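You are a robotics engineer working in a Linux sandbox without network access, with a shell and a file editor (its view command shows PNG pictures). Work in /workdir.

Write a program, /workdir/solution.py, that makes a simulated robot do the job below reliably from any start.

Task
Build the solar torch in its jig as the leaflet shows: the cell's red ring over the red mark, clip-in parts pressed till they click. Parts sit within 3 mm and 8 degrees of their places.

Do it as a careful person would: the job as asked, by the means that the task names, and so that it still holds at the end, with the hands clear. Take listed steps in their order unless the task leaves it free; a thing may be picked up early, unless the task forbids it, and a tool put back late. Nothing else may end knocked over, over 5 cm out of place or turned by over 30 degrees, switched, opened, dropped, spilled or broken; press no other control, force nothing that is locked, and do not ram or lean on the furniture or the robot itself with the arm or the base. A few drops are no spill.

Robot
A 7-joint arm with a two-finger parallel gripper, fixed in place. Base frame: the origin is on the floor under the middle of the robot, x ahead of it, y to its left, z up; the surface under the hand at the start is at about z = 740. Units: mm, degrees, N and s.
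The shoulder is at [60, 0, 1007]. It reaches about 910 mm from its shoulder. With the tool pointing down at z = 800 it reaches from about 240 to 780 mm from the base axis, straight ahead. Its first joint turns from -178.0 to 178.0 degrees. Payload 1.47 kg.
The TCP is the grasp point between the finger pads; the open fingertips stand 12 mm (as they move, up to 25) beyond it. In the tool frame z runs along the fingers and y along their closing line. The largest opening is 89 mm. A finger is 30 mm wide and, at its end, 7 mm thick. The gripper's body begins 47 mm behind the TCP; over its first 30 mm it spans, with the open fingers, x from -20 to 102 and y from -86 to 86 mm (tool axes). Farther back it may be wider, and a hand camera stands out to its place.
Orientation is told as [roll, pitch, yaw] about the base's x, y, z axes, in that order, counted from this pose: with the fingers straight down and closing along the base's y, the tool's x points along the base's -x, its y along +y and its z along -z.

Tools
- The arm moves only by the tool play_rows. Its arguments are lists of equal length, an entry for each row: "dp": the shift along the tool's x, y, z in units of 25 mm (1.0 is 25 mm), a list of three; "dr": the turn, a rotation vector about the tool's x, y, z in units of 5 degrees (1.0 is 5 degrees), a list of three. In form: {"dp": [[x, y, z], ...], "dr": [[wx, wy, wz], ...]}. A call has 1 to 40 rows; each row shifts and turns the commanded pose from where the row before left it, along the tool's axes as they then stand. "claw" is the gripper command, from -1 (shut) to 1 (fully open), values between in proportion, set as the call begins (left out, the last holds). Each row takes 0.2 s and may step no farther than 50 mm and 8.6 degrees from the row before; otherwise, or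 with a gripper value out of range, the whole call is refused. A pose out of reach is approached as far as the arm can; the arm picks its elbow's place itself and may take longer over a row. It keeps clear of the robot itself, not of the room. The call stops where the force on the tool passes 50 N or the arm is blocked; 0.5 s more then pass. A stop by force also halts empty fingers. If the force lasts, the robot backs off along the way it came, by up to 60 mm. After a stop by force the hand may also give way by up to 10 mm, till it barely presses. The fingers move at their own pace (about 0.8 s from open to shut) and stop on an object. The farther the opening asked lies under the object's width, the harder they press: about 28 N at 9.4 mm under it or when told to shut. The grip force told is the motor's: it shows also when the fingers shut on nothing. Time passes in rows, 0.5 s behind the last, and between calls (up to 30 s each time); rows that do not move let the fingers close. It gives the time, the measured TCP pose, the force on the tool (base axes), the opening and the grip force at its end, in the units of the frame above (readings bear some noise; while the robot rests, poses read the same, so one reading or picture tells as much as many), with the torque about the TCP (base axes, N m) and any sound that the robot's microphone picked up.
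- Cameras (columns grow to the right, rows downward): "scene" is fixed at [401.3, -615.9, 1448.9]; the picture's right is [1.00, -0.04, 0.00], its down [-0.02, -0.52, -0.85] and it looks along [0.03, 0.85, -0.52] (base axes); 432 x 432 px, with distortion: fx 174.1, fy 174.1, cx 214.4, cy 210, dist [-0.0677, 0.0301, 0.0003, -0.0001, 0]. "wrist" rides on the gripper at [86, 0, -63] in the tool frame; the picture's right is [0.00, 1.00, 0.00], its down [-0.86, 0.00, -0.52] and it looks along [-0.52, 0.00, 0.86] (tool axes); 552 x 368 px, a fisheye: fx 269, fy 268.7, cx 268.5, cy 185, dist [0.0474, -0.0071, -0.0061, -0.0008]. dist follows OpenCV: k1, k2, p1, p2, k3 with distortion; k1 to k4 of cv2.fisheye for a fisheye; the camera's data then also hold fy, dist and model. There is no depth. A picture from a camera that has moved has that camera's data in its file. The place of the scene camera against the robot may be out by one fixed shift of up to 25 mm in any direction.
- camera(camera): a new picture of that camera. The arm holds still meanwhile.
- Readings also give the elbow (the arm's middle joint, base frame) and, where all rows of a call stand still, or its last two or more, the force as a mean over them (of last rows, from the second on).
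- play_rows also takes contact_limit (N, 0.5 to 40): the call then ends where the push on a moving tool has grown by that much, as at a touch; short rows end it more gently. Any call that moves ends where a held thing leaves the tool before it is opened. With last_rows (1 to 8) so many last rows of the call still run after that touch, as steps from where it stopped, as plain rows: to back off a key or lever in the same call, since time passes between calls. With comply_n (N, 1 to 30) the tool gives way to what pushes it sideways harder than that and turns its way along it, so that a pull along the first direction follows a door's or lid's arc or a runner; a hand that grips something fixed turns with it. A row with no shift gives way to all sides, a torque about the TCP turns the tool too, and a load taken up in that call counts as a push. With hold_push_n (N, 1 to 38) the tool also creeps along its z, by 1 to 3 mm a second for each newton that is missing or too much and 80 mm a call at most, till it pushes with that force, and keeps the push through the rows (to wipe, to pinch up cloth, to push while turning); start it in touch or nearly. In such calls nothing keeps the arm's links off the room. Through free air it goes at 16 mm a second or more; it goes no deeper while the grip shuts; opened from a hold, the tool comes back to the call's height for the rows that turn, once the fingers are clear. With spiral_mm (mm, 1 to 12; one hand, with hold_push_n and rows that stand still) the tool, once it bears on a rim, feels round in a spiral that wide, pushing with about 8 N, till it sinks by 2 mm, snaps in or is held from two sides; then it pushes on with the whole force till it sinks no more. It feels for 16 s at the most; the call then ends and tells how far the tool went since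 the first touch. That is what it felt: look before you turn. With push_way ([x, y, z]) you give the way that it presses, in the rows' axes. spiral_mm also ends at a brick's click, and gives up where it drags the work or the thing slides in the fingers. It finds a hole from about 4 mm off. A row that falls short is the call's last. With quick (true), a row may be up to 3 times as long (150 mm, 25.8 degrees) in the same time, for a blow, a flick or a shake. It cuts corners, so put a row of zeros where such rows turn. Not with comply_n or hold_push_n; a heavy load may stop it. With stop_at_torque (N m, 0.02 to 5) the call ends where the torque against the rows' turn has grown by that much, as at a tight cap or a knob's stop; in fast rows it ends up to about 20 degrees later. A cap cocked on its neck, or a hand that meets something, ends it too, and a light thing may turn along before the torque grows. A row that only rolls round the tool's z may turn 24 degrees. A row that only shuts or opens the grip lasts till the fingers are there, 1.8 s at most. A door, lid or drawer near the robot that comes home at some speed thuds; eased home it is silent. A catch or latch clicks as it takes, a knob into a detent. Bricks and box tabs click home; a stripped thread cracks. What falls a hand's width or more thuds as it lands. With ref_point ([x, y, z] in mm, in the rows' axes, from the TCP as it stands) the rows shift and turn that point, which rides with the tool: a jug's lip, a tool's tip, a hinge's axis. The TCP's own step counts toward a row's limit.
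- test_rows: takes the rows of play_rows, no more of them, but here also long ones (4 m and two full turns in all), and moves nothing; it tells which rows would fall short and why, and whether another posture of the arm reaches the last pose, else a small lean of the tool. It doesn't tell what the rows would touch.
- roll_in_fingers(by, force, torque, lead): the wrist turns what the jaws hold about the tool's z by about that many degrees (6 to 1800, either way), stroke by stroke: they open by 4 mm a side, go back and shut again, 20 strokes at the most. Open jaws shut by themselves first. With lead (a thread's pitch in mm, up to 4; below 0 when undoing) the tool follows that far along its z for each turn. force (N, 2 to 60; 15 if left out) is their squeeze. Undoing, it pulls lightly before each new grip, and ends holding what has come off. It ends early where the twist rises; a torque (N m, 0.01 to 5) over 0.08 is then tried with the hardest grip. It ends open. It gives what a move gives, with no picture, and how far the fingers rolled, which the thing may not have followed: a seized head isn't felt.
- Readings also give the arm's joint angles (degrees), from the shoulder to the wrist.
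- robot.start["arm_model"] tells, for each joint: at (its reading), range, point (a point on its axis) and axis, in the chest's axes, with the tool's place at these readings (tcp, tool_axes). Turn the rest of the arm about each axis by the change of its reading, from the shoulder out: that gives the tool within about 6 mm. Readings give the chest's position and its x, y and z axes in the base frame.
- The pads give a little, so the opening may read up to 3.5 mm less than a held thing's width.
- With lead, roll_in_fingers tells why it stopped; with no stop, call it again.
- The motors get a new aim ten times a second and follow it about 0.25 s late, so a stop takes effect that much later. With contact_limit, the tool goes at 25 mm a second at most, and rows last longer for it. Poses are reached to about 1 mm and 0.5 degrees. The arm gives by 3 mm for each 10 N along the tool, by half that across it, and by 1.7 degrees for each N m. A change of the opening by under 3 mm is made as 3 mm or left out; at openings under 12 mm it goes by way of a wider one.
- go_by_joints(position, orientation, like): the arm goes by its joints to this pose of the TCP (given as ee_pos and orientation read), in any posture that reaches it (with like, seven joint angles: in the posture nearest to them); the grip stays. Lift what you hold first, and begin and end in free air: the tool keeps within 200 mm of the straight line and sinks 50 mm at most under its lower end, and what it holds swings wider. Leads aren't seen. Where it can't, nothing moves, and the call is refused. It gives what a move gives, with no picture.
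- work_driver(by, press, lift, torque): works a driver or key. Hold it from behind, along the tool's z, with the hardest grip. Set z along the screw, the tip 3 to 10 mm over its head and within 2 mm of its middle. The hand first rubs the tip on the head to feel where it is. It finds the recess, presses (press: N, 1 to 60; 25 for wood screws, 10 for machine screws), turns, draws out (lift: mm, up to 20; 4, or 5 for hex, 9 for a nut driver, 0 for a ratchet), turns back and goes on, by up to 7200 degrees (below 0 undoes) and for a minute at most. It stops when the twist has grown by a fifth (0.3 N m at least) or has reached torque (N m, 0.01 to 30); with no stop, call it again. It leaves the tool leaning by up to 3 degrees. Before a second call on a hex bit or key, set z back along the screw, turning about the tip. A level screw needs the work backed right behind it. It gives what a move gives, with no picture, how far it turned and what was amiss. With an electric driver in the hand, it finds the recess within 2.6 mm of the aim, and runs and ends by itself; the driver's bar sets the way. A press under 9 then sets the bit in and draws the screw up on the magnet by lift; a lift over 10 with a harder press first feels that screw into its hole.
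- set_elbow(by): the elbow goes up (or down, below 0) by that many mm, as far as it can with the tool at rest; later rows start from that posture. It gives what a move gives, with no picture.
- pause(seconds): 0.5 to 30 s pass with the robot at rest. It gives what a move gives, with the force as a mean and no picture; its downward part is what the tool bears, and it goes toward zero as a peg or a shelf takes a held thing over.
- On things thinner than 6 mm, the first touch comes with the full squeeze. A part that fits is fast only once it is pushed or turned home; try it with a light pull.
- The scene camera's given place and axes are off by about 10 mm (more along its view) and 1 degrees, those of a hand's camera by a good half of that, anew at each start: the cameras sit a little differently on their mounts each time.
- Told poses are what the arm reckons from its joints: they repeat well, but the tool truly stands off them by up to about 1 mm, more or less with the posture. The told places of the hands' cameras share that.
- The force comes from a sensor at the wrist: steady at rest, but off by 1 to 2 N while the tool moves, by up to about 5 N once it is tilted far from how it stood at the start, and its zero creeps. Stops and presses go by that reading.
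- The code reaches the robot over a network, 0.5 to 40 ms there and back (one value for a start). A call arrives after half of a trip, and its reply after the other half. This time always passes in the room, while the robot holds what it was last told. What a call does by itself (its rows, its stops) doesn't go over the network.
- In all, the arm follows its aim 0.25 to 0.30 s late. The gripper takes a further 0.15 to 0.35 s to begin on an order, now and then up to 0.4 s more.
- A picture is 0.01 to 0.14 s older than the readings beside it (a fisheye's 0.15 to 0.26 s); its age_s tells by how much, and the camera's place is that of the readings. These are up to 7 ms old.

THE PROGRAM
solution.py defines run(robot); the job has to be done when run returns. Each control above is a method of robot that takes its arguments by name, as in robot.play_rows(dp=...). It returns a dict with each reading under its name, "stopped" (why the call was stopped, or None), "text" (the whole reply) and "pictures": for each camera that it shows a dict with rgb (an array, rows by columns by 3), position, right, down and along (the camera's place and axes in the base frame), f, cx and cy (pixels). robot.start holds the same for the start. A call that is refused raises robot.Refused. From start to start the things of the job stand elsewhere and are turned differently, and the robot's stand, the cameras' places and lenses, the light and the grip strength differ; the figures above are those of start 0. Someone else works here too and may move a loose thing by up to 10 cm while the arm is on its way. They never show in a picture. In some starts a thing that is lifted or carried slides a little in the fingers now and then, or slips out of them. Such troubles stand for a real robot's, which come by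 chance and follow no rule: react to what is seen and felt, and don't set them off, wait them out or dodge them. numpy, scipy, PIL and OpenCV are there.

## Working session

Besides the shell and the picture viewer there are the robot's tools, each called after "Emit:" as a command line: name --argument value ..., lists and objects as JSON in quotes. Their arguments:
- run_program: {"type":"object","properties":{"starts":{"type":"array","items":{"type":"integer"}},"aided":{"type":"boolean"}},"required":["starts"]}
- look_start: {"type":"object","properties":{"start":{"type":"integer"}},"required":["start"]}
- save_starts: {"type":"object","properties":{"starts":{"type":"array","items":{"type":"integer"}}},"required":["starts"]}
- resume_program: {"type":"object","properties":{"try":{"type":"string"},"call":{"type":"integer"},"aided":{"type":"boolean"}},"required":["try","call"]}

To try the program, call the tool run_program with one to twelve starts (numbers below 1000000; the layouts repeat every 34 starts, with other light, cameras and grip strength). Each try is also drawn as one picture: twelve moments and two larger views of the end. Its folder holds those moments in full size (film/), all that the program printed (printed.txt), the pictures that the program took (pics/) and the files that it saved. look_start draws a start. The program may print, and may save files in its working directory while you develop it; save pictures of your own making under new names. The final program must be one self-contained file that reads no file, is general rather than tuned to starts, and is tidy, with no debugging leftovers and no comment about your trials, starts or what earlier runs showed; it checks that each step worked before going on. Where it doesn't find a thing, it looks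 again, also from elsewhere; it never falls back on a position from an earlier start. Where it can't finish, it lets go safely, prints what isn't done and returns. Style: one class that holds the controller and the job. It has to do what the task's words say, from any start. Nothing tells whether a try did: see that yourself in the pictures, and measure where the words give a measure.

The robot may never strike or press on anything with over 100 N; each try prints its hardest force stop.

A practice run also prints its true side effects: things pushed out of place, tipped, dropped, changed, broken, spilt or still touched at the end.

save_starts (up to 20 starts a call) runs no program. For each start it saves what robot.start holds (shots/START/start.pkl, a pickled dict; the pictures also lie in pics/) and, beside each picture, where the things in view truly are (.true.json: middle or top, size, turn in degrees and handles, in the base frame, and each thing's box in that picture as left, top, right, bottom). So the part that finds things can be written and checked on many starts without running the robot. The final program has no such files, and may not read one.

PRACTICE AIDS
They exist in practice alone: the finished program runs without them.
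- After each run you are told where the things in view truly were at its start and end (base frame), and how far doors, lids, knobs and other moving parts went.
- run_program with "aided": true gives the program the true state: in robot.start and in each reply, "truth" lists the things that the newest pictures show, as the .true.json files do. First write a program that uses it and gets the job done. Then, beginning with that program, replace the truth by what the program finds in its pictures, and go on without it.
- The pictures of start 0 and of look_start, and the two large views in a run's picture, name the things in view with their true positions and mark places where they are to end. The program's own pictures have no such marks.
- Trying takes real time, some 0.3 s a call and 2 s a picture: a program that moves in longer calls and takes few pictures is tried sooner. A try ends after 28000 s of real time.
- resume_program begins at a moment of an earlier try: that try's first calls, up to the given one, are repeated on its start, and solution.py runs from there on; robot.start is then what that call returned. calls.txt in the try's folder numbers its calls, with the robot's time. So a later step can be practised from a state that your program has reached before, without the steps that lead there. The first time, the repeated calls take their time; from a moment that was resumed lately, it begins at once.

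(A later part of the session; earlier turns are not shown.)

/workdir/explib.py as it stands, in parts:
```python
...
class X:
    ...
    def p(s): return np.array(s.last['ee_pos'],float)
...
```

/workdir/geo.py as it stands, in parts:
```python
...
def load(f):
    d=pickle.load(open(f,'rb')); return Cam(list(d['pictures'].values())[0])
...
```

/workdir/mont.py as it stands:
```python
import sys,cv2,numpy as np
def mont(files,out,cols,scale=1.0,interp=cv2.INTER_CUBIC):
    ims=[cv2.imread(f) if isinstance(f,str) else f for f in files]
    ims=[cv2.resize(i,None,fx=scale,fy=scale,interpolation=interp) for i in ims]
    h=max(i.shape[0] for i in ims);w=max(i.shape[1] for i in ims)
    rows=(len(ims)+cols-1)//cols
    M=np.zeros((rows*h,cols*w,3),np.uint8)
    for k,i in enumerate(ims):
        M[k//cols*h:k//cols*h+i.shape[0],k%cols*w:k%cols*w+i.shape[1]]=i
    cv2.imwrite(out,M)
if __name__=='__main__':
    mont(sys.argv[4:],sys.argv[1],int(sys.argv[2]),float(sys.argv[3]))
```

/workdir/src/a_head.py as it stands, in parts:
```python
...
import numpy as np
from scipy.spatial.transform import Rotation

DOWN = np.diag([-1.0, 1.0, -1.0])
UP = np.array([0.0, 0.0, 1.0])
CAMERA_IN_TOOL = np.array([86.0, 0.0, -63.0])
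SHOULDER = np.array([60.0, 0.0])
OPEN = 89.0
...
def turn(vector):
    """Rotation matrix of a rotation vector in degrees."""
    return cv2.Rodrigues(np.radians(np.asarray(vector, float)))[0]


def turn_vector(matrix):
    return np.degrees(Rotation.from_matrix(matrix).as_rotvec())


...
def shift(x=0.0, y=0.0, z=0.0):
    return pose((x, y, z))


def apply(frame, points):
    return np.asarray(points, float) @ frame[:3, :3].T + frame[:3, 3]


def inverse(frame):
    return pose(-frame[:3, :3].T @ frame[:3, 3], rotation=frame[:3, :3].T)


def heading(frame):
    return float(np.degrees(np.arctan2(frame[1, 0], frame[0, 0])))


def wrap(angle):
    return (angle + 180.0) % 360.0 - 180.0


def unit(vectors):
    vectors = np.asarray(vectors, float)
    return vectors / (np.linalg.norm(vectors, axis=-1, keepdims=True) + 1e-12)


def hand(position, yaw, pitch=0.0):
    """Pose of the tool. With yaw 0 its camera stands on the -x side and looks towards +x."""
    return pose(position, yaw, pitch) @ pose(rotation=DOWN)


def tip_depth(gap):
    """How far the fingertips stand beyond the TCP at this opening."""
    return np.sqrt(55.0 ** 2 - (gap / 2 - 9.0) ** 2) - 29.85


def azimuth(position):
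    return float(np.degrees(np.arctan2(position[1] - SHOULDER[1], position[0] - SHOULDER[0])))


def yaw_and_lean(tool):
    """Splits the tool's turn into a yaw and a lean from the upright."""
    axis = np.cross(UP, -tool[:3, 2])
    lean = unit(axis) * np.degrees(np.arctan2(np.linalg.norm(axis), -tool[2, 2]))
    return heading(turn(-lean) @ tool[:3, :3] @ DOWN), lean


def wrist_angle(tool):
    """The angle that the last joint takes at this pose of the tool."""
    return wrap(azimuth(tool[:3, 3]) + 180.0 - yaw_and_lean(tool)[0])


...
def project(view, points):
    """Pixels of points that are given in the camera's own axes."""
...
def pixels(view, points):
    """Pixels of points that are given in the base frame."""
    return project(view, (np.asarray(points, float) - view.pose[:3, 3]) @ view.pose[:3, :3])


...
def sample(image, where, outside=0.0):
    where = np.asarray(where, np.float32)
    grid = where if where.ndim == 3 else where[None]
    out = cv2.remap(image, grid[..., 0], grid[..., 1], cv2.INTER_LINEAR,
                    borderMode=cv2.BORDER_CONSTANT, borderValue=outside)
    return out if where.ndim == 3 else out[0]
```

```bash
cd /workdir
python3 - <<'E'
import re
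s=open('/workdir/src/a_head.py').read()
s=s.replace("from scipy.spatial.transform import Rotation\n","from scipy.ndimage import gaussian_filter1d\nfrom scipy.spatial import ConvexHull\nfrom scipy.spatial.transform import Rotation\n")
s=s.replace("CAMERA_IN_TOOL = np.array([86.0, 0.0, -63.0])\n","""CAMERA = np.array([[0.0, -0.8558, -0.5173, 86.1],      # the wrist camera in the tool's frame
                   [1.0, 0.0, 0.0, 0.0],
                   [0.0, -0.5173, 0.8558, -62.7],
                   [0.0, 0.0, 0.0, 1.0]])
""")
s+='''

def cue(view, name):
    """A picture in which one kind of surface stands out."""
    if name not in view.cues:
        red, green, blue = cv2.split(view.rgb)
        view.cues[name] = {
            "any": lambda: view.rgb,
            "light": lambda: red,
            "dark": lambda: -np.maximum(red, green),
            "red": lambda: red - np.maximum(green, blue),
            "orange": lambda: red - blue,
            "yellow": lambda: (red + green) / 2 - blue,
            "green": lambda: green - (red + blue) / 2,
            "leaf": lambda: green - blue,
            "blue": lambda: blue - (red + green) / 2,
            "rim": lambda: 1.5 * green - blue,
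        }[name]()
    return view.cues[name]


def plan_view(view, image, frame, x_range, y_range, step):
    """The image as seen from above in the x-y plane of a frame, and where that is in sight."""
    xs, ys = np.meshgrid(np.arange(*x_range, step), np.arange(*y_range, step))
    where = pixels(view, apply(frame, np.dstack([xs, ys, np.zeros_like(xs)])))
    return sample(image, where), sample(view.clear, where)
'''
open('/workdir/src/a_head.py','w').write(s)
E
cat > src/b_shapes.py <<'E'


# ------------------------------------------------------------------------------------ shapes

def solid(corners, look="any", creases=True):
    """A convex body with its faces and edges; look names the cue that shows its outline."""
    corners = np.asarray(corners, float)
    hull = ConvexHull(corners)
    normals = hull.equations[:, :3]
    edges = [(np.delete(face, k), i, j) for i, face in enumerate(hull.simplices)
             for k, j in enumerate(hull.neighbors[i]) if j > i and normals[i] @ normals[j] < 0.99995]
    ends, left, right = (np.array(column) for column in zip(*edges))
    start, span = corners[ends[:, 0]], corners[ends[:, 1]] - corners[ends[:, 0]]
    counts = np.ceil(np.linalg.norm(span, axis=1) / 2.5).astype(int)
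    owner = np.repeat(np.arange(len(counts)), counts)
    share = np.concatenate([(np.arange(n) + 0.5) / n for n in counts])
    _, distinct = np.unique(hull.equations.round(4), axis=0, return_index=True)
    return SimpleNamespace(planes=hull.equations[distinct], corners=corners[hull.vertices], look=look,
                           creases=creases, points=start[owner] + span[owner] * share[:, None],
                           tangents=unit(span)[owner], left=normals[left][owner], right=normals[right][owner])


def box(xs, ys, zs, look="any", creases=True):
    return solid([(x, y, z) for x in xs for y in ys for z in zs], look, creases)


def turned(profile, look="any", arc=(0, 360), sides=32, creases=False):
    """A body of revolution about x, from pairs of x and radius."""
    angles = np.radians(np.linspace(*arc, sides + 1))
    return solid([(x, r * np.cos(a), r * np.sin(a)) for x, r in profile for a in angles], look, creases)


def line(corners, look, kind="step", closed=False, spacing=2.0):
    """Points along a level line. A step falls off to the right of its way; a ridge is a bright strip."""
    corners = np.asarray(corners, float)
    points, tangents = [], []
    for a, b in zip(corners, np.roll(corners, -1, 0) if closed else corners[1:]):
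        count = max(1, int(round(np.linalg.norm(b - a) / spacing)))
        points.extend(a + (b - a) * (np.arange(count)[:, None] + 0.5) / count)
        tangents.extend([unit(b - a)] * count)
    return SimpleNamespace(points=np.array(points), tangents=np.array(tangents),
                           outward=np.cross(tangents, UP), look=look, kind=kind)


def patch(xs, ys, z, look, kind="step", spacing=2.0):
    return line([(xs[0], ys[0], z), (xs[1], ys[0], z), (xs[1], ys[1], z), (xs[0], ys[1], z)],
                look, kind, True, spacing)


def ring(x, y, z, radius, look, kind="step", count=20):
    angles = np.linspace(0, 2 * np.pi, count, endpoint=False)
    reach = radius / np.cos(np.pi / count)
    return line([(x + reach * np.cos(a), y + reach * np.sin(a), z) for a in angles], look, kind, True, 99.0)


def shape(solids=(), lines=()):
    return SimpleNamespace(solids=list(solids), lines=list(lines))


def fingers(gap, grown=0.0, look=None):
    """The fingers and their links in the tool's frame."""
    tip, inner, g = tip_depth(gap), gap / 2, grown
    return shape(part for s in (1, -1) for part in (
        box((-15 - g, 15 + g), (s * (inner - g), s * (inner + 6.5 + g)), (tip - 38, tip + g), look, False),
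        box((-13 - g, 13 + g), (s * (inner + 5), s * (inner + 14 + g)), (tip - 40, tip - 16 + g), None),
        solid([(x, s * y, z) for x in (-20 - g, 20 + g) for y, z in (
            (inner + 2 - g, tip - 38 + g), (inner + 22 + g, tip - 38 + g), (inner + 42 + g, tip - 54),
            (inner + 42 + g, -80), (0, -80), (inner * 0.6, tip - 62))], None)))


def depth_in(body, points):
    """How deep points lie in a body (below zero outside)."""
    return -(points @ body.planes[:, :3].T + body.planes[:, 3]).max(-1)


def hidden_by(body, points, eye):
    """Whether a body stands between the eye and points."""
    height = points @ body.planes[:, :3].T + body.planes[:, 3] + 0.1
    climb = body.planes[:, :3] @ eye + body.planes[:, 3] + 0.1 - height
    share = -height / np.where(np.abs(climb) < 1e-9, 1e-9, climb)
    return (np.where(climb < 0, share, 0).max(1).clip(0) < np.where(climb >= 0, share, 1).min(1).clip(max=1))


def visible_edges(figure, frame, view, others):
    """The lines and the bodies' edges of a figure that show in a view."""
    eye = apply(inverse(frame), view.pose[:3, 3])
    found = [(part, None) for part in figure.lines]
    for body in figure.solids:
        if body.look is None:
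            continue
        sight = unit(eye - body.points)
        left, right = (sight * body.left).sum(1), (sight * body.right).sum(1)
        sharp = (body.left * body.right).sum(1) < 0.8
        crease = body.creases & sharp & (left > 0.08) & (right > 0.08)
        for keep, look in ((left * right < 0, body.look), (crease, "any")):
            found.append((SimpleNamespace(points=body.points[keep], tangents=body.tangents[keep], look=look,
                                          outward=unit(body.left + body.right)[keep], kind="step"), body))
    groups = {}
    for part, owner in found:
        keep = np.ones(len(part.points), bool)
        for body in figure.solids:
            if body is not owner:
                keep &= ~hidden_by(body, part.points, eye)
                if owner is not None:
                    keep &= depth_in(body, part.points) < -0.1
        groups.setdefault((part.look, part.kind), []).append(
            np.hstack([part.points, part.tangents, part.outward])[keep])
    for (look, kind), rows in groups.items():
        rows = np.vstack(rows)
        for other, place in others:
            local = apply(inverse(place) @ frame, rows[:, :3])
            other_eye = apply(inverse(place), view.pose[:3, 3])
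            rows = rows[~np.any([hidden_by(body, local, other_eye) for body in other.solids], 0)]
        if len(rows):
            yield rows, look, kind


def trace_edges(figure, frame, view, reach, others=()):
    """Looks for a figure's edges within reach (pixels) of where they should show.

    Returns a row for each point: its place on the figure, the pixel found, the normal and a weight.
    """
    result = [np.zeros((0, 8))]
    offsets = np.arange(-reach - 3, reach + 3.01, 0.5)
    for rows, look, kind in visible_edges(figure, frame, view, others):
        points = rows[:, :3]
        at = pixels(view, apply(frame, points))
        run = pixels(view, apply(frame, points + 0.2 * rows[:, 3:6])) - at
        along = unit(run)
        normal = along[:, ::-1] * [1, -1]
        out = pixels(view, apply(frame, points + 0.2 * rows[:, 6:])) - at
        normal *= np.where((normal * out).sum(1) < 0, -1, 1)[:, None]
        keep = (sample(view.lit, at) > 0.99) & (np.linalg.norm(run, axis=1) > 0.04)
        if not keep.any():
            continue
        points, at, along, normal = points[keep], at[keep], along[keep], normal[keep]
        comb = at[:, None] + offsets[None, :, None] * normal[:, None]
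        profile = sum(sample(cue(view, look), comb + k * along[:, None]) for k in (-1, 0, 1)) / 3
        if kind == "ridge":
            response = -12 * gaussian_filter1d(profile, 3.0, 1, order=2, mode="nearest", truncate=5)
        else:
            response = -2 * gaussian_filter1d(profile, 1.5, 1, order=1, mode="nearest")
            if look == "any":
                response = np.sqrt((response ** 2).mean(2))
        middle, before, after = response[:, 6:-6], response[:, 5:-7], response[:, 7:-5]
        peaks = np.where((middle >= before) & (middle > after), middle.clip(0), 0)
        best = (np.sqrt(peaks) * np.exp(-0.5 * (offsets[6:-6] / reach) ** 2)).argmax(1)
        index = np.arange(len(best)), best
        bend = np.minimum(before[index] - 2 * middle[index] + after[index], -1e-6)
        found = offsets[6:-6][best] + (0.25 * (before[index] - after[index]) / bend).clip(-0.5, 0.5)
        weight = ((peaks[index] - 2.0) / 6.0).clip(0, 1)
        result.append(np.column_stack([points, at + found[:, None] * normal, normal, weight]))
    return np.vstack(result)
E
cat > src/c_parts.py <<'E'


# ---------------------------------------------------------------------------- the kit's parts

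def both_sides(xs, ys, zs, look="any"):
    return [box(xs, (s * ys[0], s * ys[1]), zs, look) for s in (1, -1)]


def saddle(xs):
    cheek = [(19.6, 22), (19.6, 30), (21.8, 33), (30, 33), (30, 22)]
    return [box(xs, (-30, 30), (8, 22))] + [solid([(x, s * y, z) for x in xs for y, z in cheek]) for s in (1, -1)]


def end_stop(side, width, top):
    section = [(83.6, 8), (83.6, top - 3), (85.8, top), (92, top), (92, 8)]
    return solid([(side * x, y, z) for x, z in section for y in (-width, width)])


def shell_wall(inset):
    """The line of the lower shell's wall, from one side of the head round the tail to the other."""
    side = [(-83 + inset, 19.3), (36, 19.3), (40, 22.6), (45, 24.8), (52, 26.1), (60, 26.7), (66, 26.8)]
    return [(x, y - inset, 0) for x, y in side[::-1]] + [(x, inset - y, 0) for x, y in side]


HEAD_PROFILE = [(33, 17.0), (36, 19.3), (40, 22.6), (45, 24.8), (52, 26.1), (60, 26.7), (68, 26.8), (76, 26.3),
                (83, 25.4)]

JIG = shape([box((-107, 107), (-39, 39), (0, 8)), *saddle((-74, -56)), *saddle((8, 26)),
             box((59.5, 79.5), (-16, 16), (8, 13)), end_stop(-1, 18, 33), end_stop(1, 18, 26)])
JIG_PLATE = shape([box((-107, 107), (-39, 39), (0, 8), None)], [patch((-107, 107), (-39, 39), 8, "light", spacing=4)])
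HOLDER = shape([box((-120, 120), (-45, 45), (0, 14), None)],
               [patch((-120, 120), (-45, 45), 14, "light", spacing=4)])
E
cat > src/d_ctrl.py <<'E'


class TorchBuilder:
    """Moves the arm, finds the parts and puts the torch together."""

    def __init__(self, robot):
        self.robot = robot
        self.mount = CAMERA.copy()
        self.table = 740.0
        self.opening = OPEN
        self.read(robot.start)
        self.aim = self.tool.copy()

    # ------------------------------------------------------------------------------- the arm

    def read(self, reply):
        self.reply = reply
        attitude = Rotation.from_euler("xyz", reply["orientation"], degrees=True).as_matrix()
        self.tool = pose(reply["ee_pos"], rotation=attitude @ DOWN)
        self.gap = reply["finger_gap"]
        self.force = np.array(reply.get("mean force", reply["force"]), float)
        return reply

    def play(self, path, rest=0, **options):
        """Takes the tool through a list of poses, a row each, and then rests for some rows."""
        path = list(path)
        path += [path[-1] if path else self.aim] * rest
        for first in range(0, len(path), 40):
            chunk = path[first:first + 40]
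            steps = [inverse(a) @ b for a, b in zip([self.aim] + chunk, chunk)]
            reply = self.read(self.robot.play_rows(dp=[(s[:3, 3] / 25).tolist() for s in steps],
                                                   dr=[(turn_vector(s[:3, :3]) / 5).tolist() for s in steps],
                                                   **options))
            if reply["stopped"]:
                way = unit(chunk[-1][:3, 3] - self.aim[:3, 3])
                self.aim = self.aim.copy()
                self.aim[:3, 3] += way * (way @ (self.tool[:3, 3] - self.aim[:3, 3]))
                return False
            self.aim = chunk[-1].copy()
        return True

    def path_to(self, goal, step=40.0, start=None):
        """Rows along a straight line; the hand turns the way round that its last joint allows."""
        start = self.aim if start is None else start
        (yaw, lean), (goal_yaw, goal_lean) = yaw_and_lean(start), yaw_and_lean(goal)
        way = goal[:3, 3] - start[:3, 3]
        swing = wrap(goal_yaw - yaw)
        if abs(swing) > 25:
            bearing = wrap(azimuth(goal[:3, 3]) - azimuth(start[:3, 3]))
            swing += 360 * round((bearing - wrist_angle(goal) + wrist_angle(start) - swing) / 360)
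        angle = abs(swing) + np.linalg.norm(goal_lean - lean)
        count = int(max(1, np.ceil(np.linalg.norm(way) / step), np.ceil(angle / 8)))
        shares = np.arange(1, count + 1) / count
        return [pose(start[:3, 3] + way * s,
                     rotation=turn(lean + (goal_lean - lean) * s) @ turn([0, 0, yaw + swing * s]) @ DOWN)
                for s in shares]

    def move(self, goal, step=40.0, rest=3):
        if not self.play(self.path_to(goal, step), rest):
            raise RuntimeError("the arm was stopped: " + str(self.reply["stopped"]))

    def swing_to(self, goal):
        """Goes by the joints to an upright pose, in the posture with the elbow up."""
        like = [azimuth(goal[:3, 3]), 0, 0, 100, 0, 80, wrist_angle(goal)]
        self.read(self.robot.go_by_joints(position=goal[:3, 3].tolist(), like=like,
                                          orientation=[0.0, 0.0, yaw_and_lean(goal)[0]]))
        self.aim = self.tool.copy()

    def set_gap(self, gap):
        self.opening = gap
        self.play([], 1, claw=float(np.clip(2 * gap / OPEN - 1, -1, 1)))

    # ---------------------------------------------------------------------------- the camera

    def look(self):
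        """A picture of the wrist camera; the arm has to be at rest."""
        picture = self.robot.camera(camera="wrist")["pictures"]["wrist"]
        return self.wrist_view(picture, self.tool[:3, 3], self.gap)

    def wrist_view(self, picture, position, gap):
        view = self.plain_view(picture)
        view.tool = pose(position, rotation=view.pose[:3, :3] @ CAMERA[:3, :3].T)
        view.pose = view.tool @ self.mount
        view.gap = gap
        view.hand = fingers(gap, 1.5)
        view.lit[np.linalg.norm(np.dstack(np.meshgrid(*map(np.arange, view.lit.shape[::-1]))) - view.centre,
                                axis=2) > 1.05 * view.focal[0]] = 0
        view.clear = view.lit.copy()
        for body in fingers(gap, 5.0).solids:
            outline = cv2.convexHull(pixels(view, apply(view.tool, body.corners)).astype(np.int32))
            cv2.fillConvexPoly(view.clear, outline, 0.0)
        return view

    @staticmethod
    def plain_view(picture):
        rgb = np.asarray(picture["rgb"], np.float32)
        axes = np.array([picture["right"], picture["down"], picture["along"]], float).T
        lit = np.zeros(rgb.shape[:2], np.float32)
        lit[5:-5, 5:-5] = 1
        return SimpleNamespace(rgb=rgb, lit=lit, clear=lit, cues={}, dist=picture.get("dist", (0, 0, 0, 0)),
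                               pose=pose(picture["position"], rotation=Rotation.from_matrix(axes).as_matrix()),
                               focal=np.array([picture["f"], picture.get("fy", picture["f"])]),
                               centre=np.array([picture["cx"], picture["cy"]]),
                               fisheye=picture.get("model") == "fisheye")

    def fit(self, views, targets, reaches=(6, 4, 2.5, 2), others=(), calibrate=False):
        """Moves figures till their edges match the pictures.

        A target has a figure, a frame and a slack: how far it may shift along and turn about its axes.
        A held target's frame counts from the tool. With calibrate, the camera's mount is fitted too.
        Each target gets its new frame and a score: the share of its edges that were found.
        """
        slack = np.concatenate([t.slack for t in targets] + [np.array([8, 8, 8, 1.5, 1.5, 1.5]) * calibrate])
        free = np.flatnonzero(slack)
        starts, mount = [t.frame for t in targets], self.mount

        def frames(state):
            moves = [pose(part[:3], rotation=turn(part[3:])) for part in state.reshape(-1, 6)]
            gauges = [pose(start[:3, 3], rotation=t.axes) for t, start in zip(targets, starts)]
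            return [g @ m @ inverse(g) @ start for g, m, start in zip(gauges, moves, starts)], mount @ moves[-1]

        def misses(state, traces):
            placed, camera = frames(state)
            out = []
            for k, view, trace in traces:
                relative = inverse(camera if targets[k].held else view.tool @ camera) @ placed[k]
                out.append(((project(view, apply(relative, trace[:, :3])) - trace[:, 3:5]) * trace[:, 5:7]).sum(1))
            return np.concatenate(out)

        state = np.zeros(len(slack))
        for reach in reaches:
            placed, camera = frames(state)
            traces = []
            for view in views:
                view.pose = view.tool @ camera
                for k, target in enumerate(targets):
                    frame = view.tool @ placed[k] if target.held else placed[k]
                    traces.append((k, view, trace_edges(target.figure, frame, view, reach,
                                                        [*others, (view.hand, view.tool)])))
            weight = np.concatenate([trace[:, 7] for _, _, trace in traces])
            for scale in (reach / 2, reach / 3, reach / 4):
                miss = misses(state, traces)
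                slope = np.column_stack([(misses(state + 0.01 * np.eye(len(state))[i], traces) - miss) / 0.01
                                         for i in free])
                trust = 0.25 * weight / (1 + (miss / scale) ** 2) ** 2
                prior = 1 / slack[free] ** 2
                state[free] -= np.linalg.solve(slope.T @ (slope * trust[:, None]) + np.diag(prior),
                                               slope.T @ (trust * miss) + prior * state[free])
        placed, self.mount = frames(state)
        matched = weight * (np.abs(misses(state, traces)) < 0.9)
        owner = np.concatenate([np.full(len(trace), k) for k, _, trace in traces])
        for view in views:
            view.pose = view.tool @ self.mount
        for k, target in enumerate(targets):
            target.frame = placed[k]
            target.score = matched[owner == k].sum() / max(20, (owner == k).sum())
        return targets[0]

    @staticmethod
    def target(figure, frame, slack, axes=np.eye(3), held=False):
        return SimpleNamespace(figure=figure, frame=frame, slack=np.array(slack, float), axes=axes, held=held)
E
cat > dev.py <<'E'
import glob,pickle,sys,types,os
import numpy as np, cv2
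from mont import mont
np.set_printoptions(suppress=True,linewidth=200,precision=2)
src=''.join(open(f).read() for f in sorted(glob.glob('/workdir/src/*.py')))
open('/workdir/_S.py','w').write(src)
from _S import *
import _S
class FakeRobot:
    def __init__(s,start=0): s.start=pickle.load(open(f'/workdir/shots/{start}/start.pkl','rb'))
def builder(start=0): return TorchBuilder(FakeRobot(start))
def oldviews(b,run,idx,bias=(0,0,0)):
    out=[]
    for i in idx:
        d=pickle.load(open(f'{run}/p{i:03d}.pkl','rb')); p=d['pictures']['wrist']
        R=np.array([p['right'],p['down'],p['along']]).T@CAMERA[:3,:3].T
        out.append(b.wrist_view(p,p['position']-R@CAMERA[:3,3]-bias,d['last']['finger_gap']))
    return out
def overlay(view,items,S=3,reach=2,crop=True,gamma=1,pad=14,size=None,others=()):
    im=cv2.resize((255*(view.rgb/255)**gamma).astype(np.uint8),None,fx=S,fy=S,interpolation=cv2.INTER_CUBIC)[...,::-1].copy()
    U=[]
    for fig,fr in items:
        t=trace_edges(fig,fr,view,reach,[(view.hand,view.tool),*others])
        if not len(t): continue
        at=pixels(view,apply(fr,t[:,:3])); U.append(at)
        ok=(np.abs(((at-t[:,3:5])*t[:,5:7]).sum(1))<.9)&(t[:,7]>.3)
        for u,o in zip(at,ok):
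            cv2.circle(im,tuple(((u+.5)*S*8-4).astype(int)),8,(255,0,255) if o else (0,0,255),-1,cv2.LINE_AA,3)
    if crop and U:
        U=np.vstack(U);a=np.maximum(U.min(0)-pad,0).astype(int)*S;c=(U.max(0)+pad).astype(int)*S
        im=im[a[1]:c[1],a[0]:c[0]]
    if size:
        k=min(size[0]/im.shape[1],size[1]/im.shape[0]); im=cv2.resize(im,None,fx=k,fy=k,interpolation=cv2.INTER_AREA if k<1 else cv2.INTER_CUBIC)
    return im
def show(f): return f'{f[:3,3].round(2)} yaw {heading(f):.2f} pitch {-np.degrees(np.arcsin(f[2,0])):.2f} roll {np.degrees(np.arctan2(f[2,1],f[2,2])):.2f}'
def mshow(m):
    d=inverse(CAMERA)@m; return f'{d[:3,3].round(2)} {turn_vector(d[:3,:3]).round(2)}'
E
cat > t2.py <<'E'
from dev import *
import time
b=builder(6)
V=oldviews(b,'runs/008_start6',range(20,32),(-.35,-.9,0))
t=time.time()
j=b.target(JIG_PLATE,pose((560,-20,740),-90),(20,20,0,0,0,5))
b.fit(V,[j],(20,14,8,4),calibrate=True); print(show(j.frame),j.score,mshow(b.mount),time.time()-t)
j=b.target(JIG,j.frame,(20,20,3,0,0,5))
b.fit(V,[j],(4,3,2,2),calibrate=True); print(show(j.frame),j.score,mshow(b.mount),time.time()-t)
mont([overlay(V[i],[(JIG,j.frame)],size=(800,700)) for i in (3,5,7,10)],'v/a.png',2)
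E
python3 t2.py
```

```text
[557.48 -22.09 740.  ] yaw -89.92 pitch -0.00 roll 0.00 0.7424568530482654 [ 2.29 -3.   -4.56] [-0.6  -0.39 -0.33] 0.10940194129943848
[557.5  -21.8  739.59] yaw -89.90 pitch -0.00 roll 0.00 0.6402456863428069 [ 2.   -3.56 -4.54] [-0.69 -0.28 -0.31] 0.6172001361846924
```

View /workdir/v/a.png

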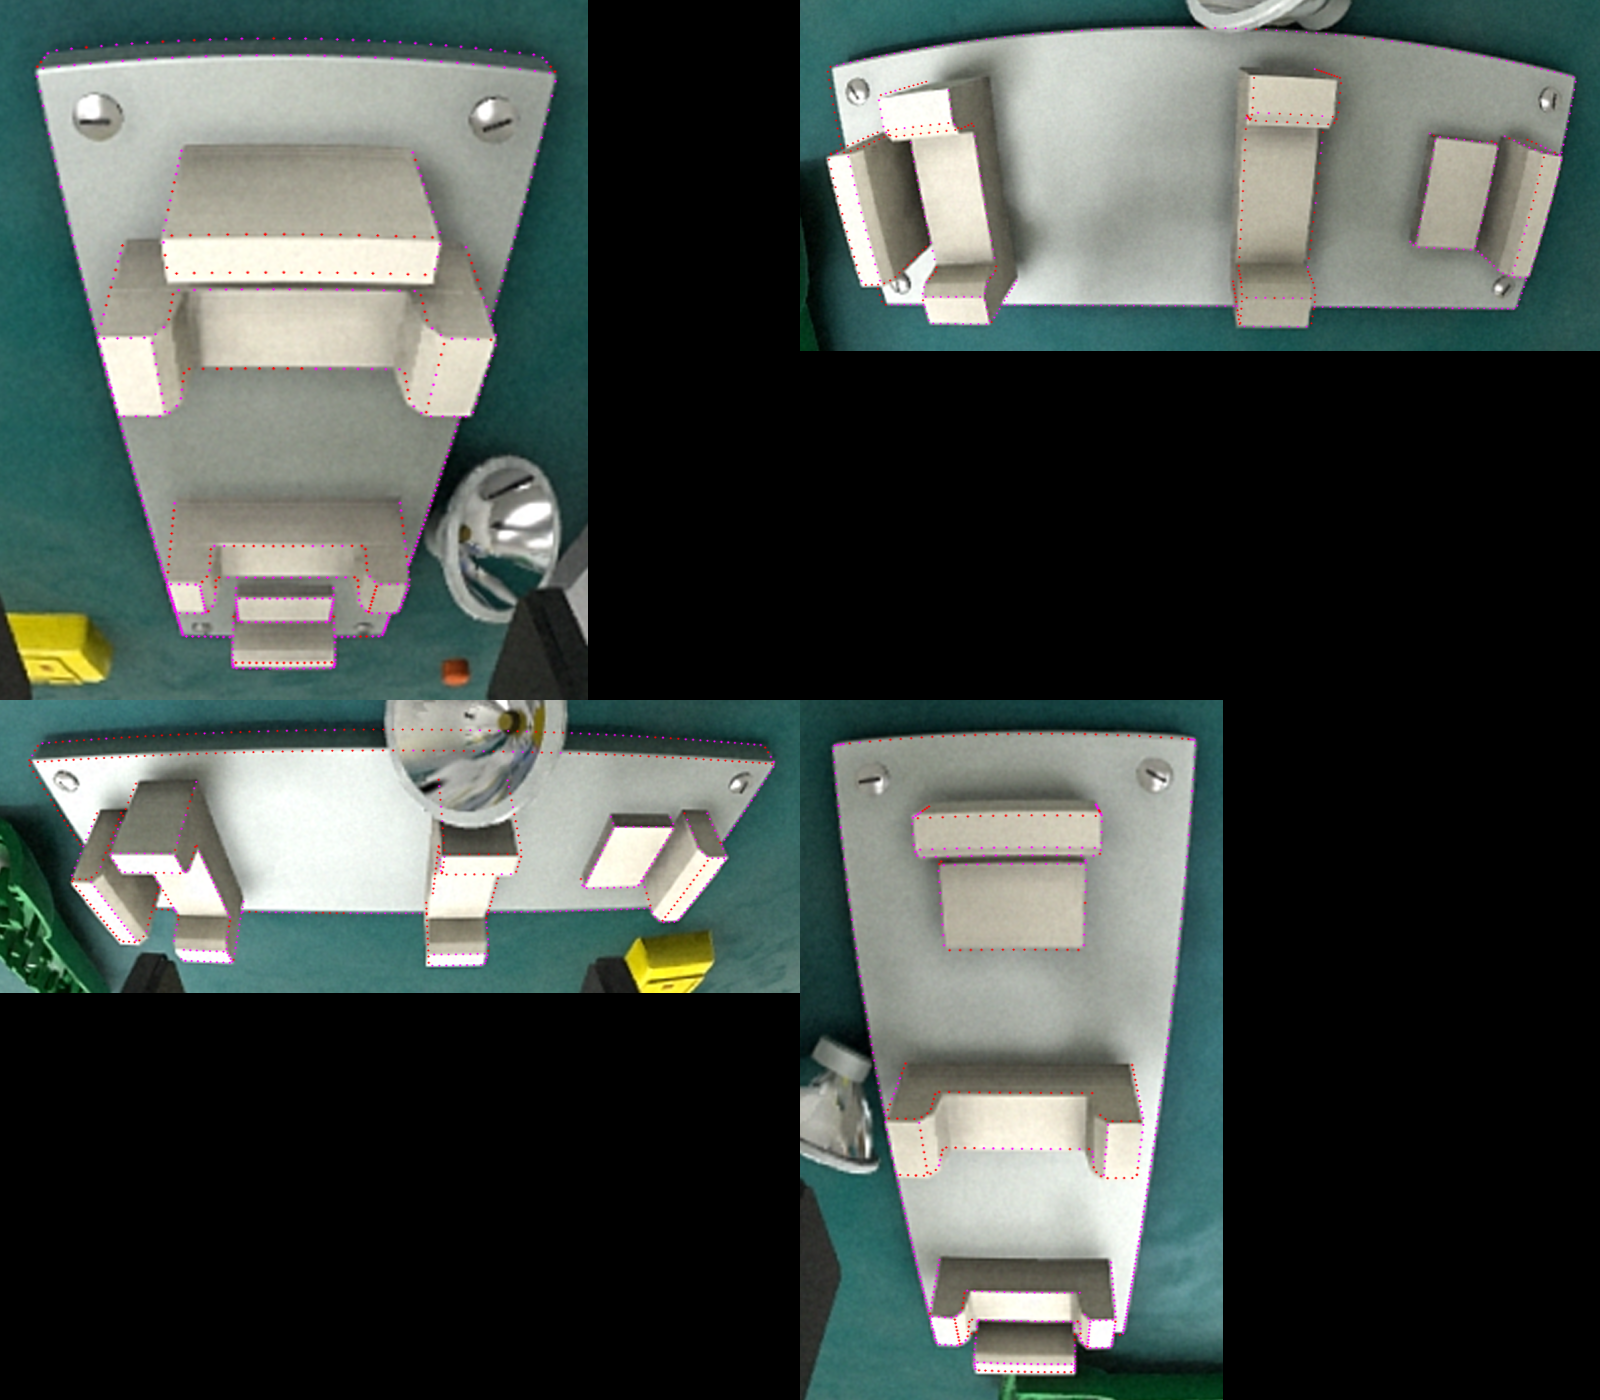

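```bash
cd /workdir && cat >> src/a_head.py <<'E'


def cover(view, name):
    """Per pixel, from 0 to 1: how much it looks like this material."""
    red, green, blue = cv2.split(cv2.GaussianBlur(view.rgb, (0, 0), 0.7) + 4)
    ramp = lambda value, low, high: ((value - low) / (high - low)).clip(0, 1)
    return {
        "bench": lambda: ramp(red / green, 0.8, 0.65) * ramp(np.abs(blue / green - 1), 0.4, 0.3),
        "grey": lambda: ramp(red / green, 0.65, 0.85) * ramp(blue / green, 0.5, 0.65) * ramp(red, 25, 50),
        "yellow": lambda: ramp(blue / green, 0.65, 0.45) * ramp(red / green, 0.75, 0.9) * ramp(red / green, 1.5, 1.3),
        "green": lambda: ramp(blue / green, 0.8, 0.62) * ramp(red / green, 0.8, 0.65),
        "orange": lambda: ramp(red / green, 1.3, 1.7) * ramp(red / blue, 1.6, 2.2),
        "blue": lambda: ramp(blue / green, 1.15, 1.35) * ramp(blue / red, 1.2, 1.4),
    }[name]()


def best_match(plan, outline, margin, angles, step):
    """Where a filled outline with a free margin matches a map best: score, column, row and angle."""
    half = int((np.abs(outline).max() * 1.2 + margin[1]) / step) + 2
    best = (-1.0, 0, 0, 0.0)
    for angle in angles:
        filled = np.zeros((2 * half + 1,) * 2, np.uint8)
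        corners = np.asarray(outline) @ turn([0, 0, angle])[:2, :2].T / step + half
        cv2.fillPoly(filled, [np.round(corners * 16).astype(np.int32)], 1, shift=4)
        away = cv2.distanceTransform(1 - filled, cv2.DIST_L2, 3) * step
        border = (away > margin[0]) & (away <= margin[1])
        kernel = filled / filled.sum() - border / border.sum()
        _, score, _, (column, row) = cv2.minMaxLoc(cv2.filter2D(plan, -1, kernel, borderType=cv2.BORDER_CONSTANT))
        best = max(best, (score, column, row, angle))
    return best
E
cat >> src/c_parts.py <<'E'


def rectangle(x, y):
    return [(-x, -y), (x, -y), (x, y), (-x, y)]
E
cat > src/e_survey.py <<'E'

    # ------------------------------------------------------------------------------ the survey

    def plan(self, views, material, centre, height, extent, step=2.0):
        """A map of a material from above, merged from several views."""
        frame = centre @ shift(z=self.table + height - centre[2, 3])
        ranges = (-extent[0], extent[0]), (-extent[1], extent[1])
        maps = [plan_view(view, cover(view, material), frame, *ranges, step) for view in views]
        return sum(part * seen for part, seen in maps) / (sum(seen for _, seen in maps) + 1e-3)

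    def match(self, views, material, outline, centre, height, extent, angles, margin=(3, 9)):
        """The best place for an outline round a centre: its score and its frame on the bench."""
        score, column, row, angle = best_match(self.plan(views, material, centre, height, extent),
                                               outline, margin, angles, 2.0)
        return score, centre @ pose((2.0 * column - extent[0], 2.0 * row - extent[1], self.table - centre[2, 3]), angle)

    def camera_over(self, point, height, yaw, pitch=0.0, ahead=0.0):
        """The tool's pose with the camera this high over the bench and a point this far ahead of it."""
        goal = hand((0, 0, 0), yaw, pitch)
        eye = np.array([*point[:2], self.table + height]) - ahead * turn([0, 0, yaw])[:, 0]
        goal[:3, 3] = eye - goal[:3, :3] @ CAMERA[:3, 3]
        return goal

    def bench_bearing(self):
        """The direction in which the bench lies, from the pictures of the start."""
        pictures = self.robot.start["pictures"]
        views = [self.plain_view(pictures["scene"]), self.wrist_view(pictures["wrist"], self.tool[:3, 3], self.gap)]
        bench = self.plan(views, "bench", pose(), 0, (700, 700), 10.0)
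        xs, ys = np.meshgrid(np.arange(-700, 700, 10.0), np.arange(-700, 700, 10.0))
        weight = bench * (np.abs(np.hypot(xs, ys) - 550) < 150)
        return float(np.degrees(np.arctan2((weight * ys).sum(), (weight * xs).sum())))

    def spot_jig(self, views, centre):
        score, frame = self.match(views, "grey", rectangle(107, 39), centre, 8, (300, 400), range(0, 180, 3))
        if score < 0.7:
            return None
        plate = self.fit(views[-1:], [self.target(JIG_PLATE, frame, (10, 10, 8, 0, 0, 5))], (8, 5, 3))
        fits = [self.fit(views[-1:], [self.target(JIG, plate.frame @ pose(yaw=yaw), (3, 3, 3, 0, 0, 1))], (2, 2))
                for yaw in (0, 180)]
        best = max(fits, key=lambda fit: fit.score)
        return best.frame if plate.score > 0.4 and best.score > 0.3 else None

    def find_jig(self):
        """Sweeps the bench from above till the jig shows."""
        bearing = self.bench_bearing()
        for count, offset in enumerate((0, 18, -18, 36, -36, 54, -54)):
            centre = pose(yaw=bearing + offset) @ shift(x=600)
            goal = self.camera_over(centre[:3, 3], 320, bearing + offset + 180, 18, -20)
            if count == 0:
                self.swing_to(hand(goal[:3, 3], bearing + 180))
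            self.move(goal)
            found = self.spot_jig([self.look()], centre)
            if found is not None and np.linalg.norm(found[:2, 3] - centre[:2, 3]) < 220:
                self.jig = found @ shift(z=self.table - found[2, 3])
                return
        raise RuntimeError("the jig was not found")

    def calibrate(self):
        """Looks at the jig from all round and fits the camera's mount and the jig's place together."""
        middle, views = self.jig[:3, 3], []
        first = heading(self.jig)
        if wrap(first - azimuth(middle)) < 0:
            first += 180
        for yaw, pitch, height, ahead in ((-45, 0, 190, 60), (0, 28, 200, 0), (0, 0, 150, 85), (90, 0, 150, 55),
                                          (90, 28, 200, 0), (180, 0, 150, 85), (180, 28, 200, 0), (225, 0, 190, 60)):
            self.move(self.camera_over(middle, height, first + yaw, pitch, ahead))
            views.append(self.look())
        self.fit_mount(views)

    def fit_mount(self, views):
        plate = self.target(JIG_PLATE, self.jig, (20, 20, 0, 0, 0, 5))
        self.fit(views, [plate], (30, 22, 14, 8, 4), calibrate=True)
        jig = self.fit(views, [self.target(JIG, plate.frame, (5, 5, 3, 0, 0, 2))], (4, 3, 2, 2), calibrate=True)
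        if jig.score < 0.35:
            raise RuntimeError("the camera could not be set up on the jig")
        self.jig, self.table = jig.frame, jig.frame[2, 3]
        return jig

    def overview(self):
        """Three pictures from above that cover the kit."""
        inward = heading(self.jig) + np.copysign(90, wrap(azimuth(self.jig[:3, 3]) + 180 - heading(self.jig)))
        spots = [apply(self.jig, (x, 0, 0)) for x in (-190, 0, 190)]
        spots.sort(key=lambda spot: np.linalg.norm(spot - self.tool[:3, 3]))
        views = []
        for spot in sorted(spots, key=lambda spot: np.linalg.norm(spot - spots[0])):
            self.move(self.camera_over(spot, 300, inward, 18, 75))
            views.append(self.look())
        return views
E
cat > devhook.py <<'E'


import pickle as _pk
class Dev(TorchBuilder):
    log=None
    def look(self):
        d=self.robot.camera(camera="wrist"); p=d["pictures"]["wrist"]
        if self.log is None: self.log=[]
        import sys
        tag=getattr(self,'tag',None) or '/'.join(sys._getframe(k).f_code.co_name for k in (2,1))
        self.log.append(dict(tag=tag,pic=p,pos=self.tool[:3,3].copy(),gap=self.gap,truth=d.get('truth'),mount=self.mount.copy(),t=self.reply['time']))
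        self.truth={**getattr(self,'truth',{}),**{t['name']:t for t in d.get('truth') or []}}
        return self.wrist_view(p,self.tool[:3,3],self.gap)
    def dump(self):
        _pk.dump(dict(log=self.log,state={k:v for k,v in self.__dict__.items() if isinstance(v,(np.ndarray,float,int)) or k in('truth','where')}),open('log.pkl','wb'))
E
cat > body.py <<'E'
def run(robot):
    b=Dev(robot)
    try:
        b.find_jig(); b.calibrate(); b.overview()
        T=b.truth; jy=heading(b.jig)
        def at(n): return np.array(T[n]['centre'])
        def near(y,p): return y if abs(wrap(azimuth(p)+180-y))<=90 else y+180
        def hop(g):
            a=b.aim.copy(); a[2,3]=max(a[2,3],900); b.move(a,rest=0); a=g.copy(); a[2,3]=max(a[2,3],900); b.move(a,rest=0); b.move(g)
        for n in ('green torch shell','yellow torch shell'):
            b.tag=n; y=near(T[n]['yaw'],at(n))
            hop(b.camera_over(at(n),200,y,20,30)); b.look()
        b.tag='holder'
        c=at('torch parts holder')
        hop(b.camera_over(c,170,jy,10,70)); b.look()
        for n,ys in (('reflector cup',(270,180,90)),('push button',(90,200))):
            if n not in T: print('no',n); continue
            b.tag=n
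            for k,y in enumerate(ys):
                g=b.camera_over(at(n),170,jy+90+y,10,45)
                (b.move if k else hop)(g); b.look()
    finally:
        b.dump()
E
cat > build.sh <<'E'
#!/bin/bash
# dev build: production source (without its run) + hooks + body.py
cd /workdir; cat $(ls src/*.py | grep -v z_run) devhook.py ${1:-body.py} > solution.py; python3 -m py_compile solution.py
E
chmod +x build.sh; ./build.sh; cat > t3.py <<'E'
from dev import *
print([round(builder(s).bench_bearing()) for s in range(34)])
b=builder(0); V=oldviews(b,'runs/009_start0',range(3))
for v in V:
    print(b.match([v],"grey",rectangle(107,39),pose((600,0,0)),8,(300,400),range(0,180,3))[0], show(b.spot_jig([v],pose((600,0,0)))))
E
python3 t3.py
```

```text
[3, -64, -83, -78, 1, 3, -1, 21, 0, 9, -6, -88, -88, -86, -93, -88, -88, -5, 1, 12, 2, -76, 2, -89, -5, 5, -75, -2, -76, -2, 2, 0, -1, -3]
0.9828529953956604 [606.93 -18.3  740.77] yaw -89.61 pitch -0.00 roll 0.00
0.9822362661361694 [607.56 -16.16 741.3 ] yaw -89.68 pitch -0.00 roll 0.00
0.9090127348899841 [608.39 -11.93 744.23] yaw -89.68 pitch -0.00 roll 0.00
```

Emit:
run_program --starts '[0,1,33]' --aided true

```text
start 0: the program ran to its end; ended at 78 s after 51 calls; force stops 0; side effects: none; picture: runs/010_start0/film.png
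truly, at the start (base frame, mm): green torch shell middle [569.0, 182.0, 751.0], turned 8.0 degrees; switch board middle [768.0, -30.0, 769.0], turned -96.0 degrees; reflector cup middle [694.0, -26.0, 762.0], turned -161.0 degrees; torch lens middle [749.0, -137.0, 766.0], turned -96.0 degrees; torch cell middle [732.0, 45.0, 758.0], turned 84.0 degrees; yellow torch shell middle [571.0, -198.0, 753.0], turned -38.0 degrees; narrow solar panel middle [778.0, 40.0, 764.0], turned -96.0 degrees; mirror disc middle [572.0, 286.0, 748.0], turned -90.0 degrees
truly, at the end (base frame, mm): green torch shell middle [569.0, 182.0, 751.0], turned 8.0 degrees; switch board middle [768.0, -30.0, 769.0], turned -96.0 degrees; reflector cup middle [694.0, -26.0, 762.0], turned -161.0 degrees; torch lens middle [749.0, -137.0, 766.0], turned -96.0 degrees; torch cell middle [732.0, 45.0, 758.0], turned 84.0 degrees; yellow torch shell middle [571.0, -198.0, 753.0], turned -38.0 degrees; narrow solar panel middle [778.0, 40.0, 764.0], turned -96.0 degrees; push button middle [613.0, 20.0, 753.0], turned 174.0 degrees; torch parts holder middle [748.0, -33.0, 759.0], turned -96.0 degrees; mirror disc middle [572.0, 286.0, 748.0], turned -90.0 degrees; torch leaflet middle [927.0, -52.0, 873.0], turned -88.0 degrees; blue terminal block middle [602.0, -329.0, 755.0], turned -90.0 degrees; relay middle [657.0, -329.0, 761.0], turned -90.0 degrees; lantern globe middle [572.0, 368.0, 777.0], turned -90.0 degrees; capacitor middle [712.0, -329.0, 765.0], turned -90.0 degrees; light bar holder middle [667.0, 368.0, 749.0], turned -90.0 degrees

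start 1: the program ran to its end; ended at 78 s after 51 calls; force stops 0; side effects: none; picture: runs/010_start1/film.png
truly, at the start (base frame, mm): green torch shell middle [313.0, -536.0, 751.0], turned -92.0 degrees; switch board middle [133.0, -667.0, 769.0], turned 180.0 degrees; reflector cup middle [-24.0, -701.0, 753.0], turned 42.0 degrees; torch lens middle [24.0, -659.0, 766.0], turned 180.0 degrees; torch cell middle [203.0, -623.0, 758.0], turned 0.0 degrees; yellow torch shell middle [-81.0, -548.0, 753.0], turned -96.0 degrees; narrow solar panel middle [203.0, -669.0, 764.0], turned 180.0 degrees; push button middle [-17.0, -585.0, 745.0], turned -43.0 degrees; blue terminal block middle [-179.0, -502.0, 755.0], turned 180.0 degrees; relay middle [-180.0, -557.0, 761.0], turned 180.0 degrees; yellow fuse middle [-229.0, -502.0, 755.0], turned 180.0 degrees; capacitor middle [-180.0, -612.0, 765.0], turned -180.0 degrees; grey terminal block middle [-229.0, -557.0, 755.0], turned 180.0 degrees; component holder middle [-230.0, -557.0, 746.0], turned -180.0 degrees; green terminal block middle [-280.0, -502.0, 755.0], turned 0.0 degrees; capacitor middle [-230.0, -612.0, 765.0], turned 0.0 degrees
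truly, at the end (base frame, mm): green torch shell middle [313.0, -536.0, 751.0], turned -92.0 degrees; switch board middle [133.0, -667.0, 769.0], turned 180.0 degrees; reflector cup middle [-24.0, -701.0, 753.0], turned 42.0 degrees; torch lens middle [24.0, -659.0, 766.0], turned 180.0 degrees; torch cell middle [203.0, -623.0, 758.0], turned 0.0 degrees; yellow torch shell middle [-81.0, -548.0, 753.0], turned -96.0 degrees; narrow solar panel middle [203.0, -669.0, 764.0], turned 180.0 degrees; push button middle [-17.0, -585.0, 745.0], turned -43.0 degrees; relay middle [-180.0, -557.0, 761.0], turned 180.0 degrees; torch parts holder middle [128.0, -647.0, 759.0], turned 180.0 degrees; capacitor middle [-180.0, -612.0, 765.0], turned -180.0 degrees; grey terminal block middle [-229.0, -557.0, 755.0], turned 180.0 degrees; capacitor middle [-230.0, -612.0, 765.0], turned 0.0 degrees; yellow fuse middle [-229.0, -502.0, 755.0], turned 180.0 degrees; component holder middle [-230.0, -557.0, 746.0], turned -180.0 degrees; relay middle [-280.0, -557.0, 761.0], turned 0.0 degrees

start 33: the program ran to its end; ended at 81 s after 51 calls; force stops 0; side effects: none; picture: runs/010_start33/film.png
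truly, at the start (base frame, mm): green torch shell middle [520.0, 256.0, 751.0], turned -19.0 degrees; switch board middle [717.0, 83.0, 769.0], turned -90.0 degrees; reflector cup middle [758.0, -71.0, 753.0], turned -109.0 degrees; torch lens middle [709.0, -26.0, 766.0], turned -90.0 degrees; torch cell middle [673.0, 153.0, 758.0], turned 90.0 degrees; yellow torch shell middle [432.0, -125.0, 753.0], turned -117.0 degrees; narrow solar panel middle [719.0, 153.0, 764.0], turned -90.0 degrees; push button middle [547.0, 91.0, 753.0], turned -96.0 degrees; yellow fuse middle [552.0, -279.0, 755.0], turned -90.0 degrees; green terminal block middle [552.0, -329.0, 755.0], turned 90.0 degrees; blue terminal block middle [552.0, -229.0, 755.0], turned -90.0 degrees; relay middle [607.0, -329.0, 761.0], turned 90.0 degrees; grey terminal block middle [607.0, -279.0, 755.0], turned -90.0 degrees; relay middle [607.0, -229.0, 761.0], turned -90.0 degrees; component holder middle [607.0, -279.0, 746.0], turned -90.0 degrees; capacitor middle [662.0, -279.0, 765.0], turned 90.0 degrees
truly, at the end (base frame, mm): green torch shell middle [520.0, 256.0, 751.0], turned -19.0 degrees; switch board middle [717.0, 83.0, 769.0], turned -90.0 degrees; reflector cup middle [758.0, -71.0, 753.0], turned -109.0 degrees; torch lens middle [709.0, -26.0, 766.0], turned -90.0 degrees; torch cell middle [673.0, 153.0, 758.0], turned 90.0 degrees; yellow torch shell middle [432.0, -125.0, 753.0], turned -117.0 degrees; narrow solar panel middle [719.0, 153.0, 764.0], turned -90.0 degrees; push button middle [547.0, 91.0, 753.0], turned -96.0 degrees; torch parts holder middle [697.0, 78.0, 759.0], turned -90.0 degrees; mirror disc middle [522.0, 386.0, 748.0], turned -90.0 degrees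; blue terminal block middle [552.0, -229.0, 755.0], turned -90.0 degrees; relay middle [607.0, -229.0, 761.0], turned -90.0 degrees; light bar middle [617.0, 405.0, 769.0], turned -90.0 degrees; capacitor middle [662.0, -229.0, 765.0], turned -90.0 degrees; torch leaflet middle [889.0, 108.0, 873.0], turned -90.0 degrees; yellow fuse middle [552.0, -279.0, 755.0], turned -90.0 degrees
```

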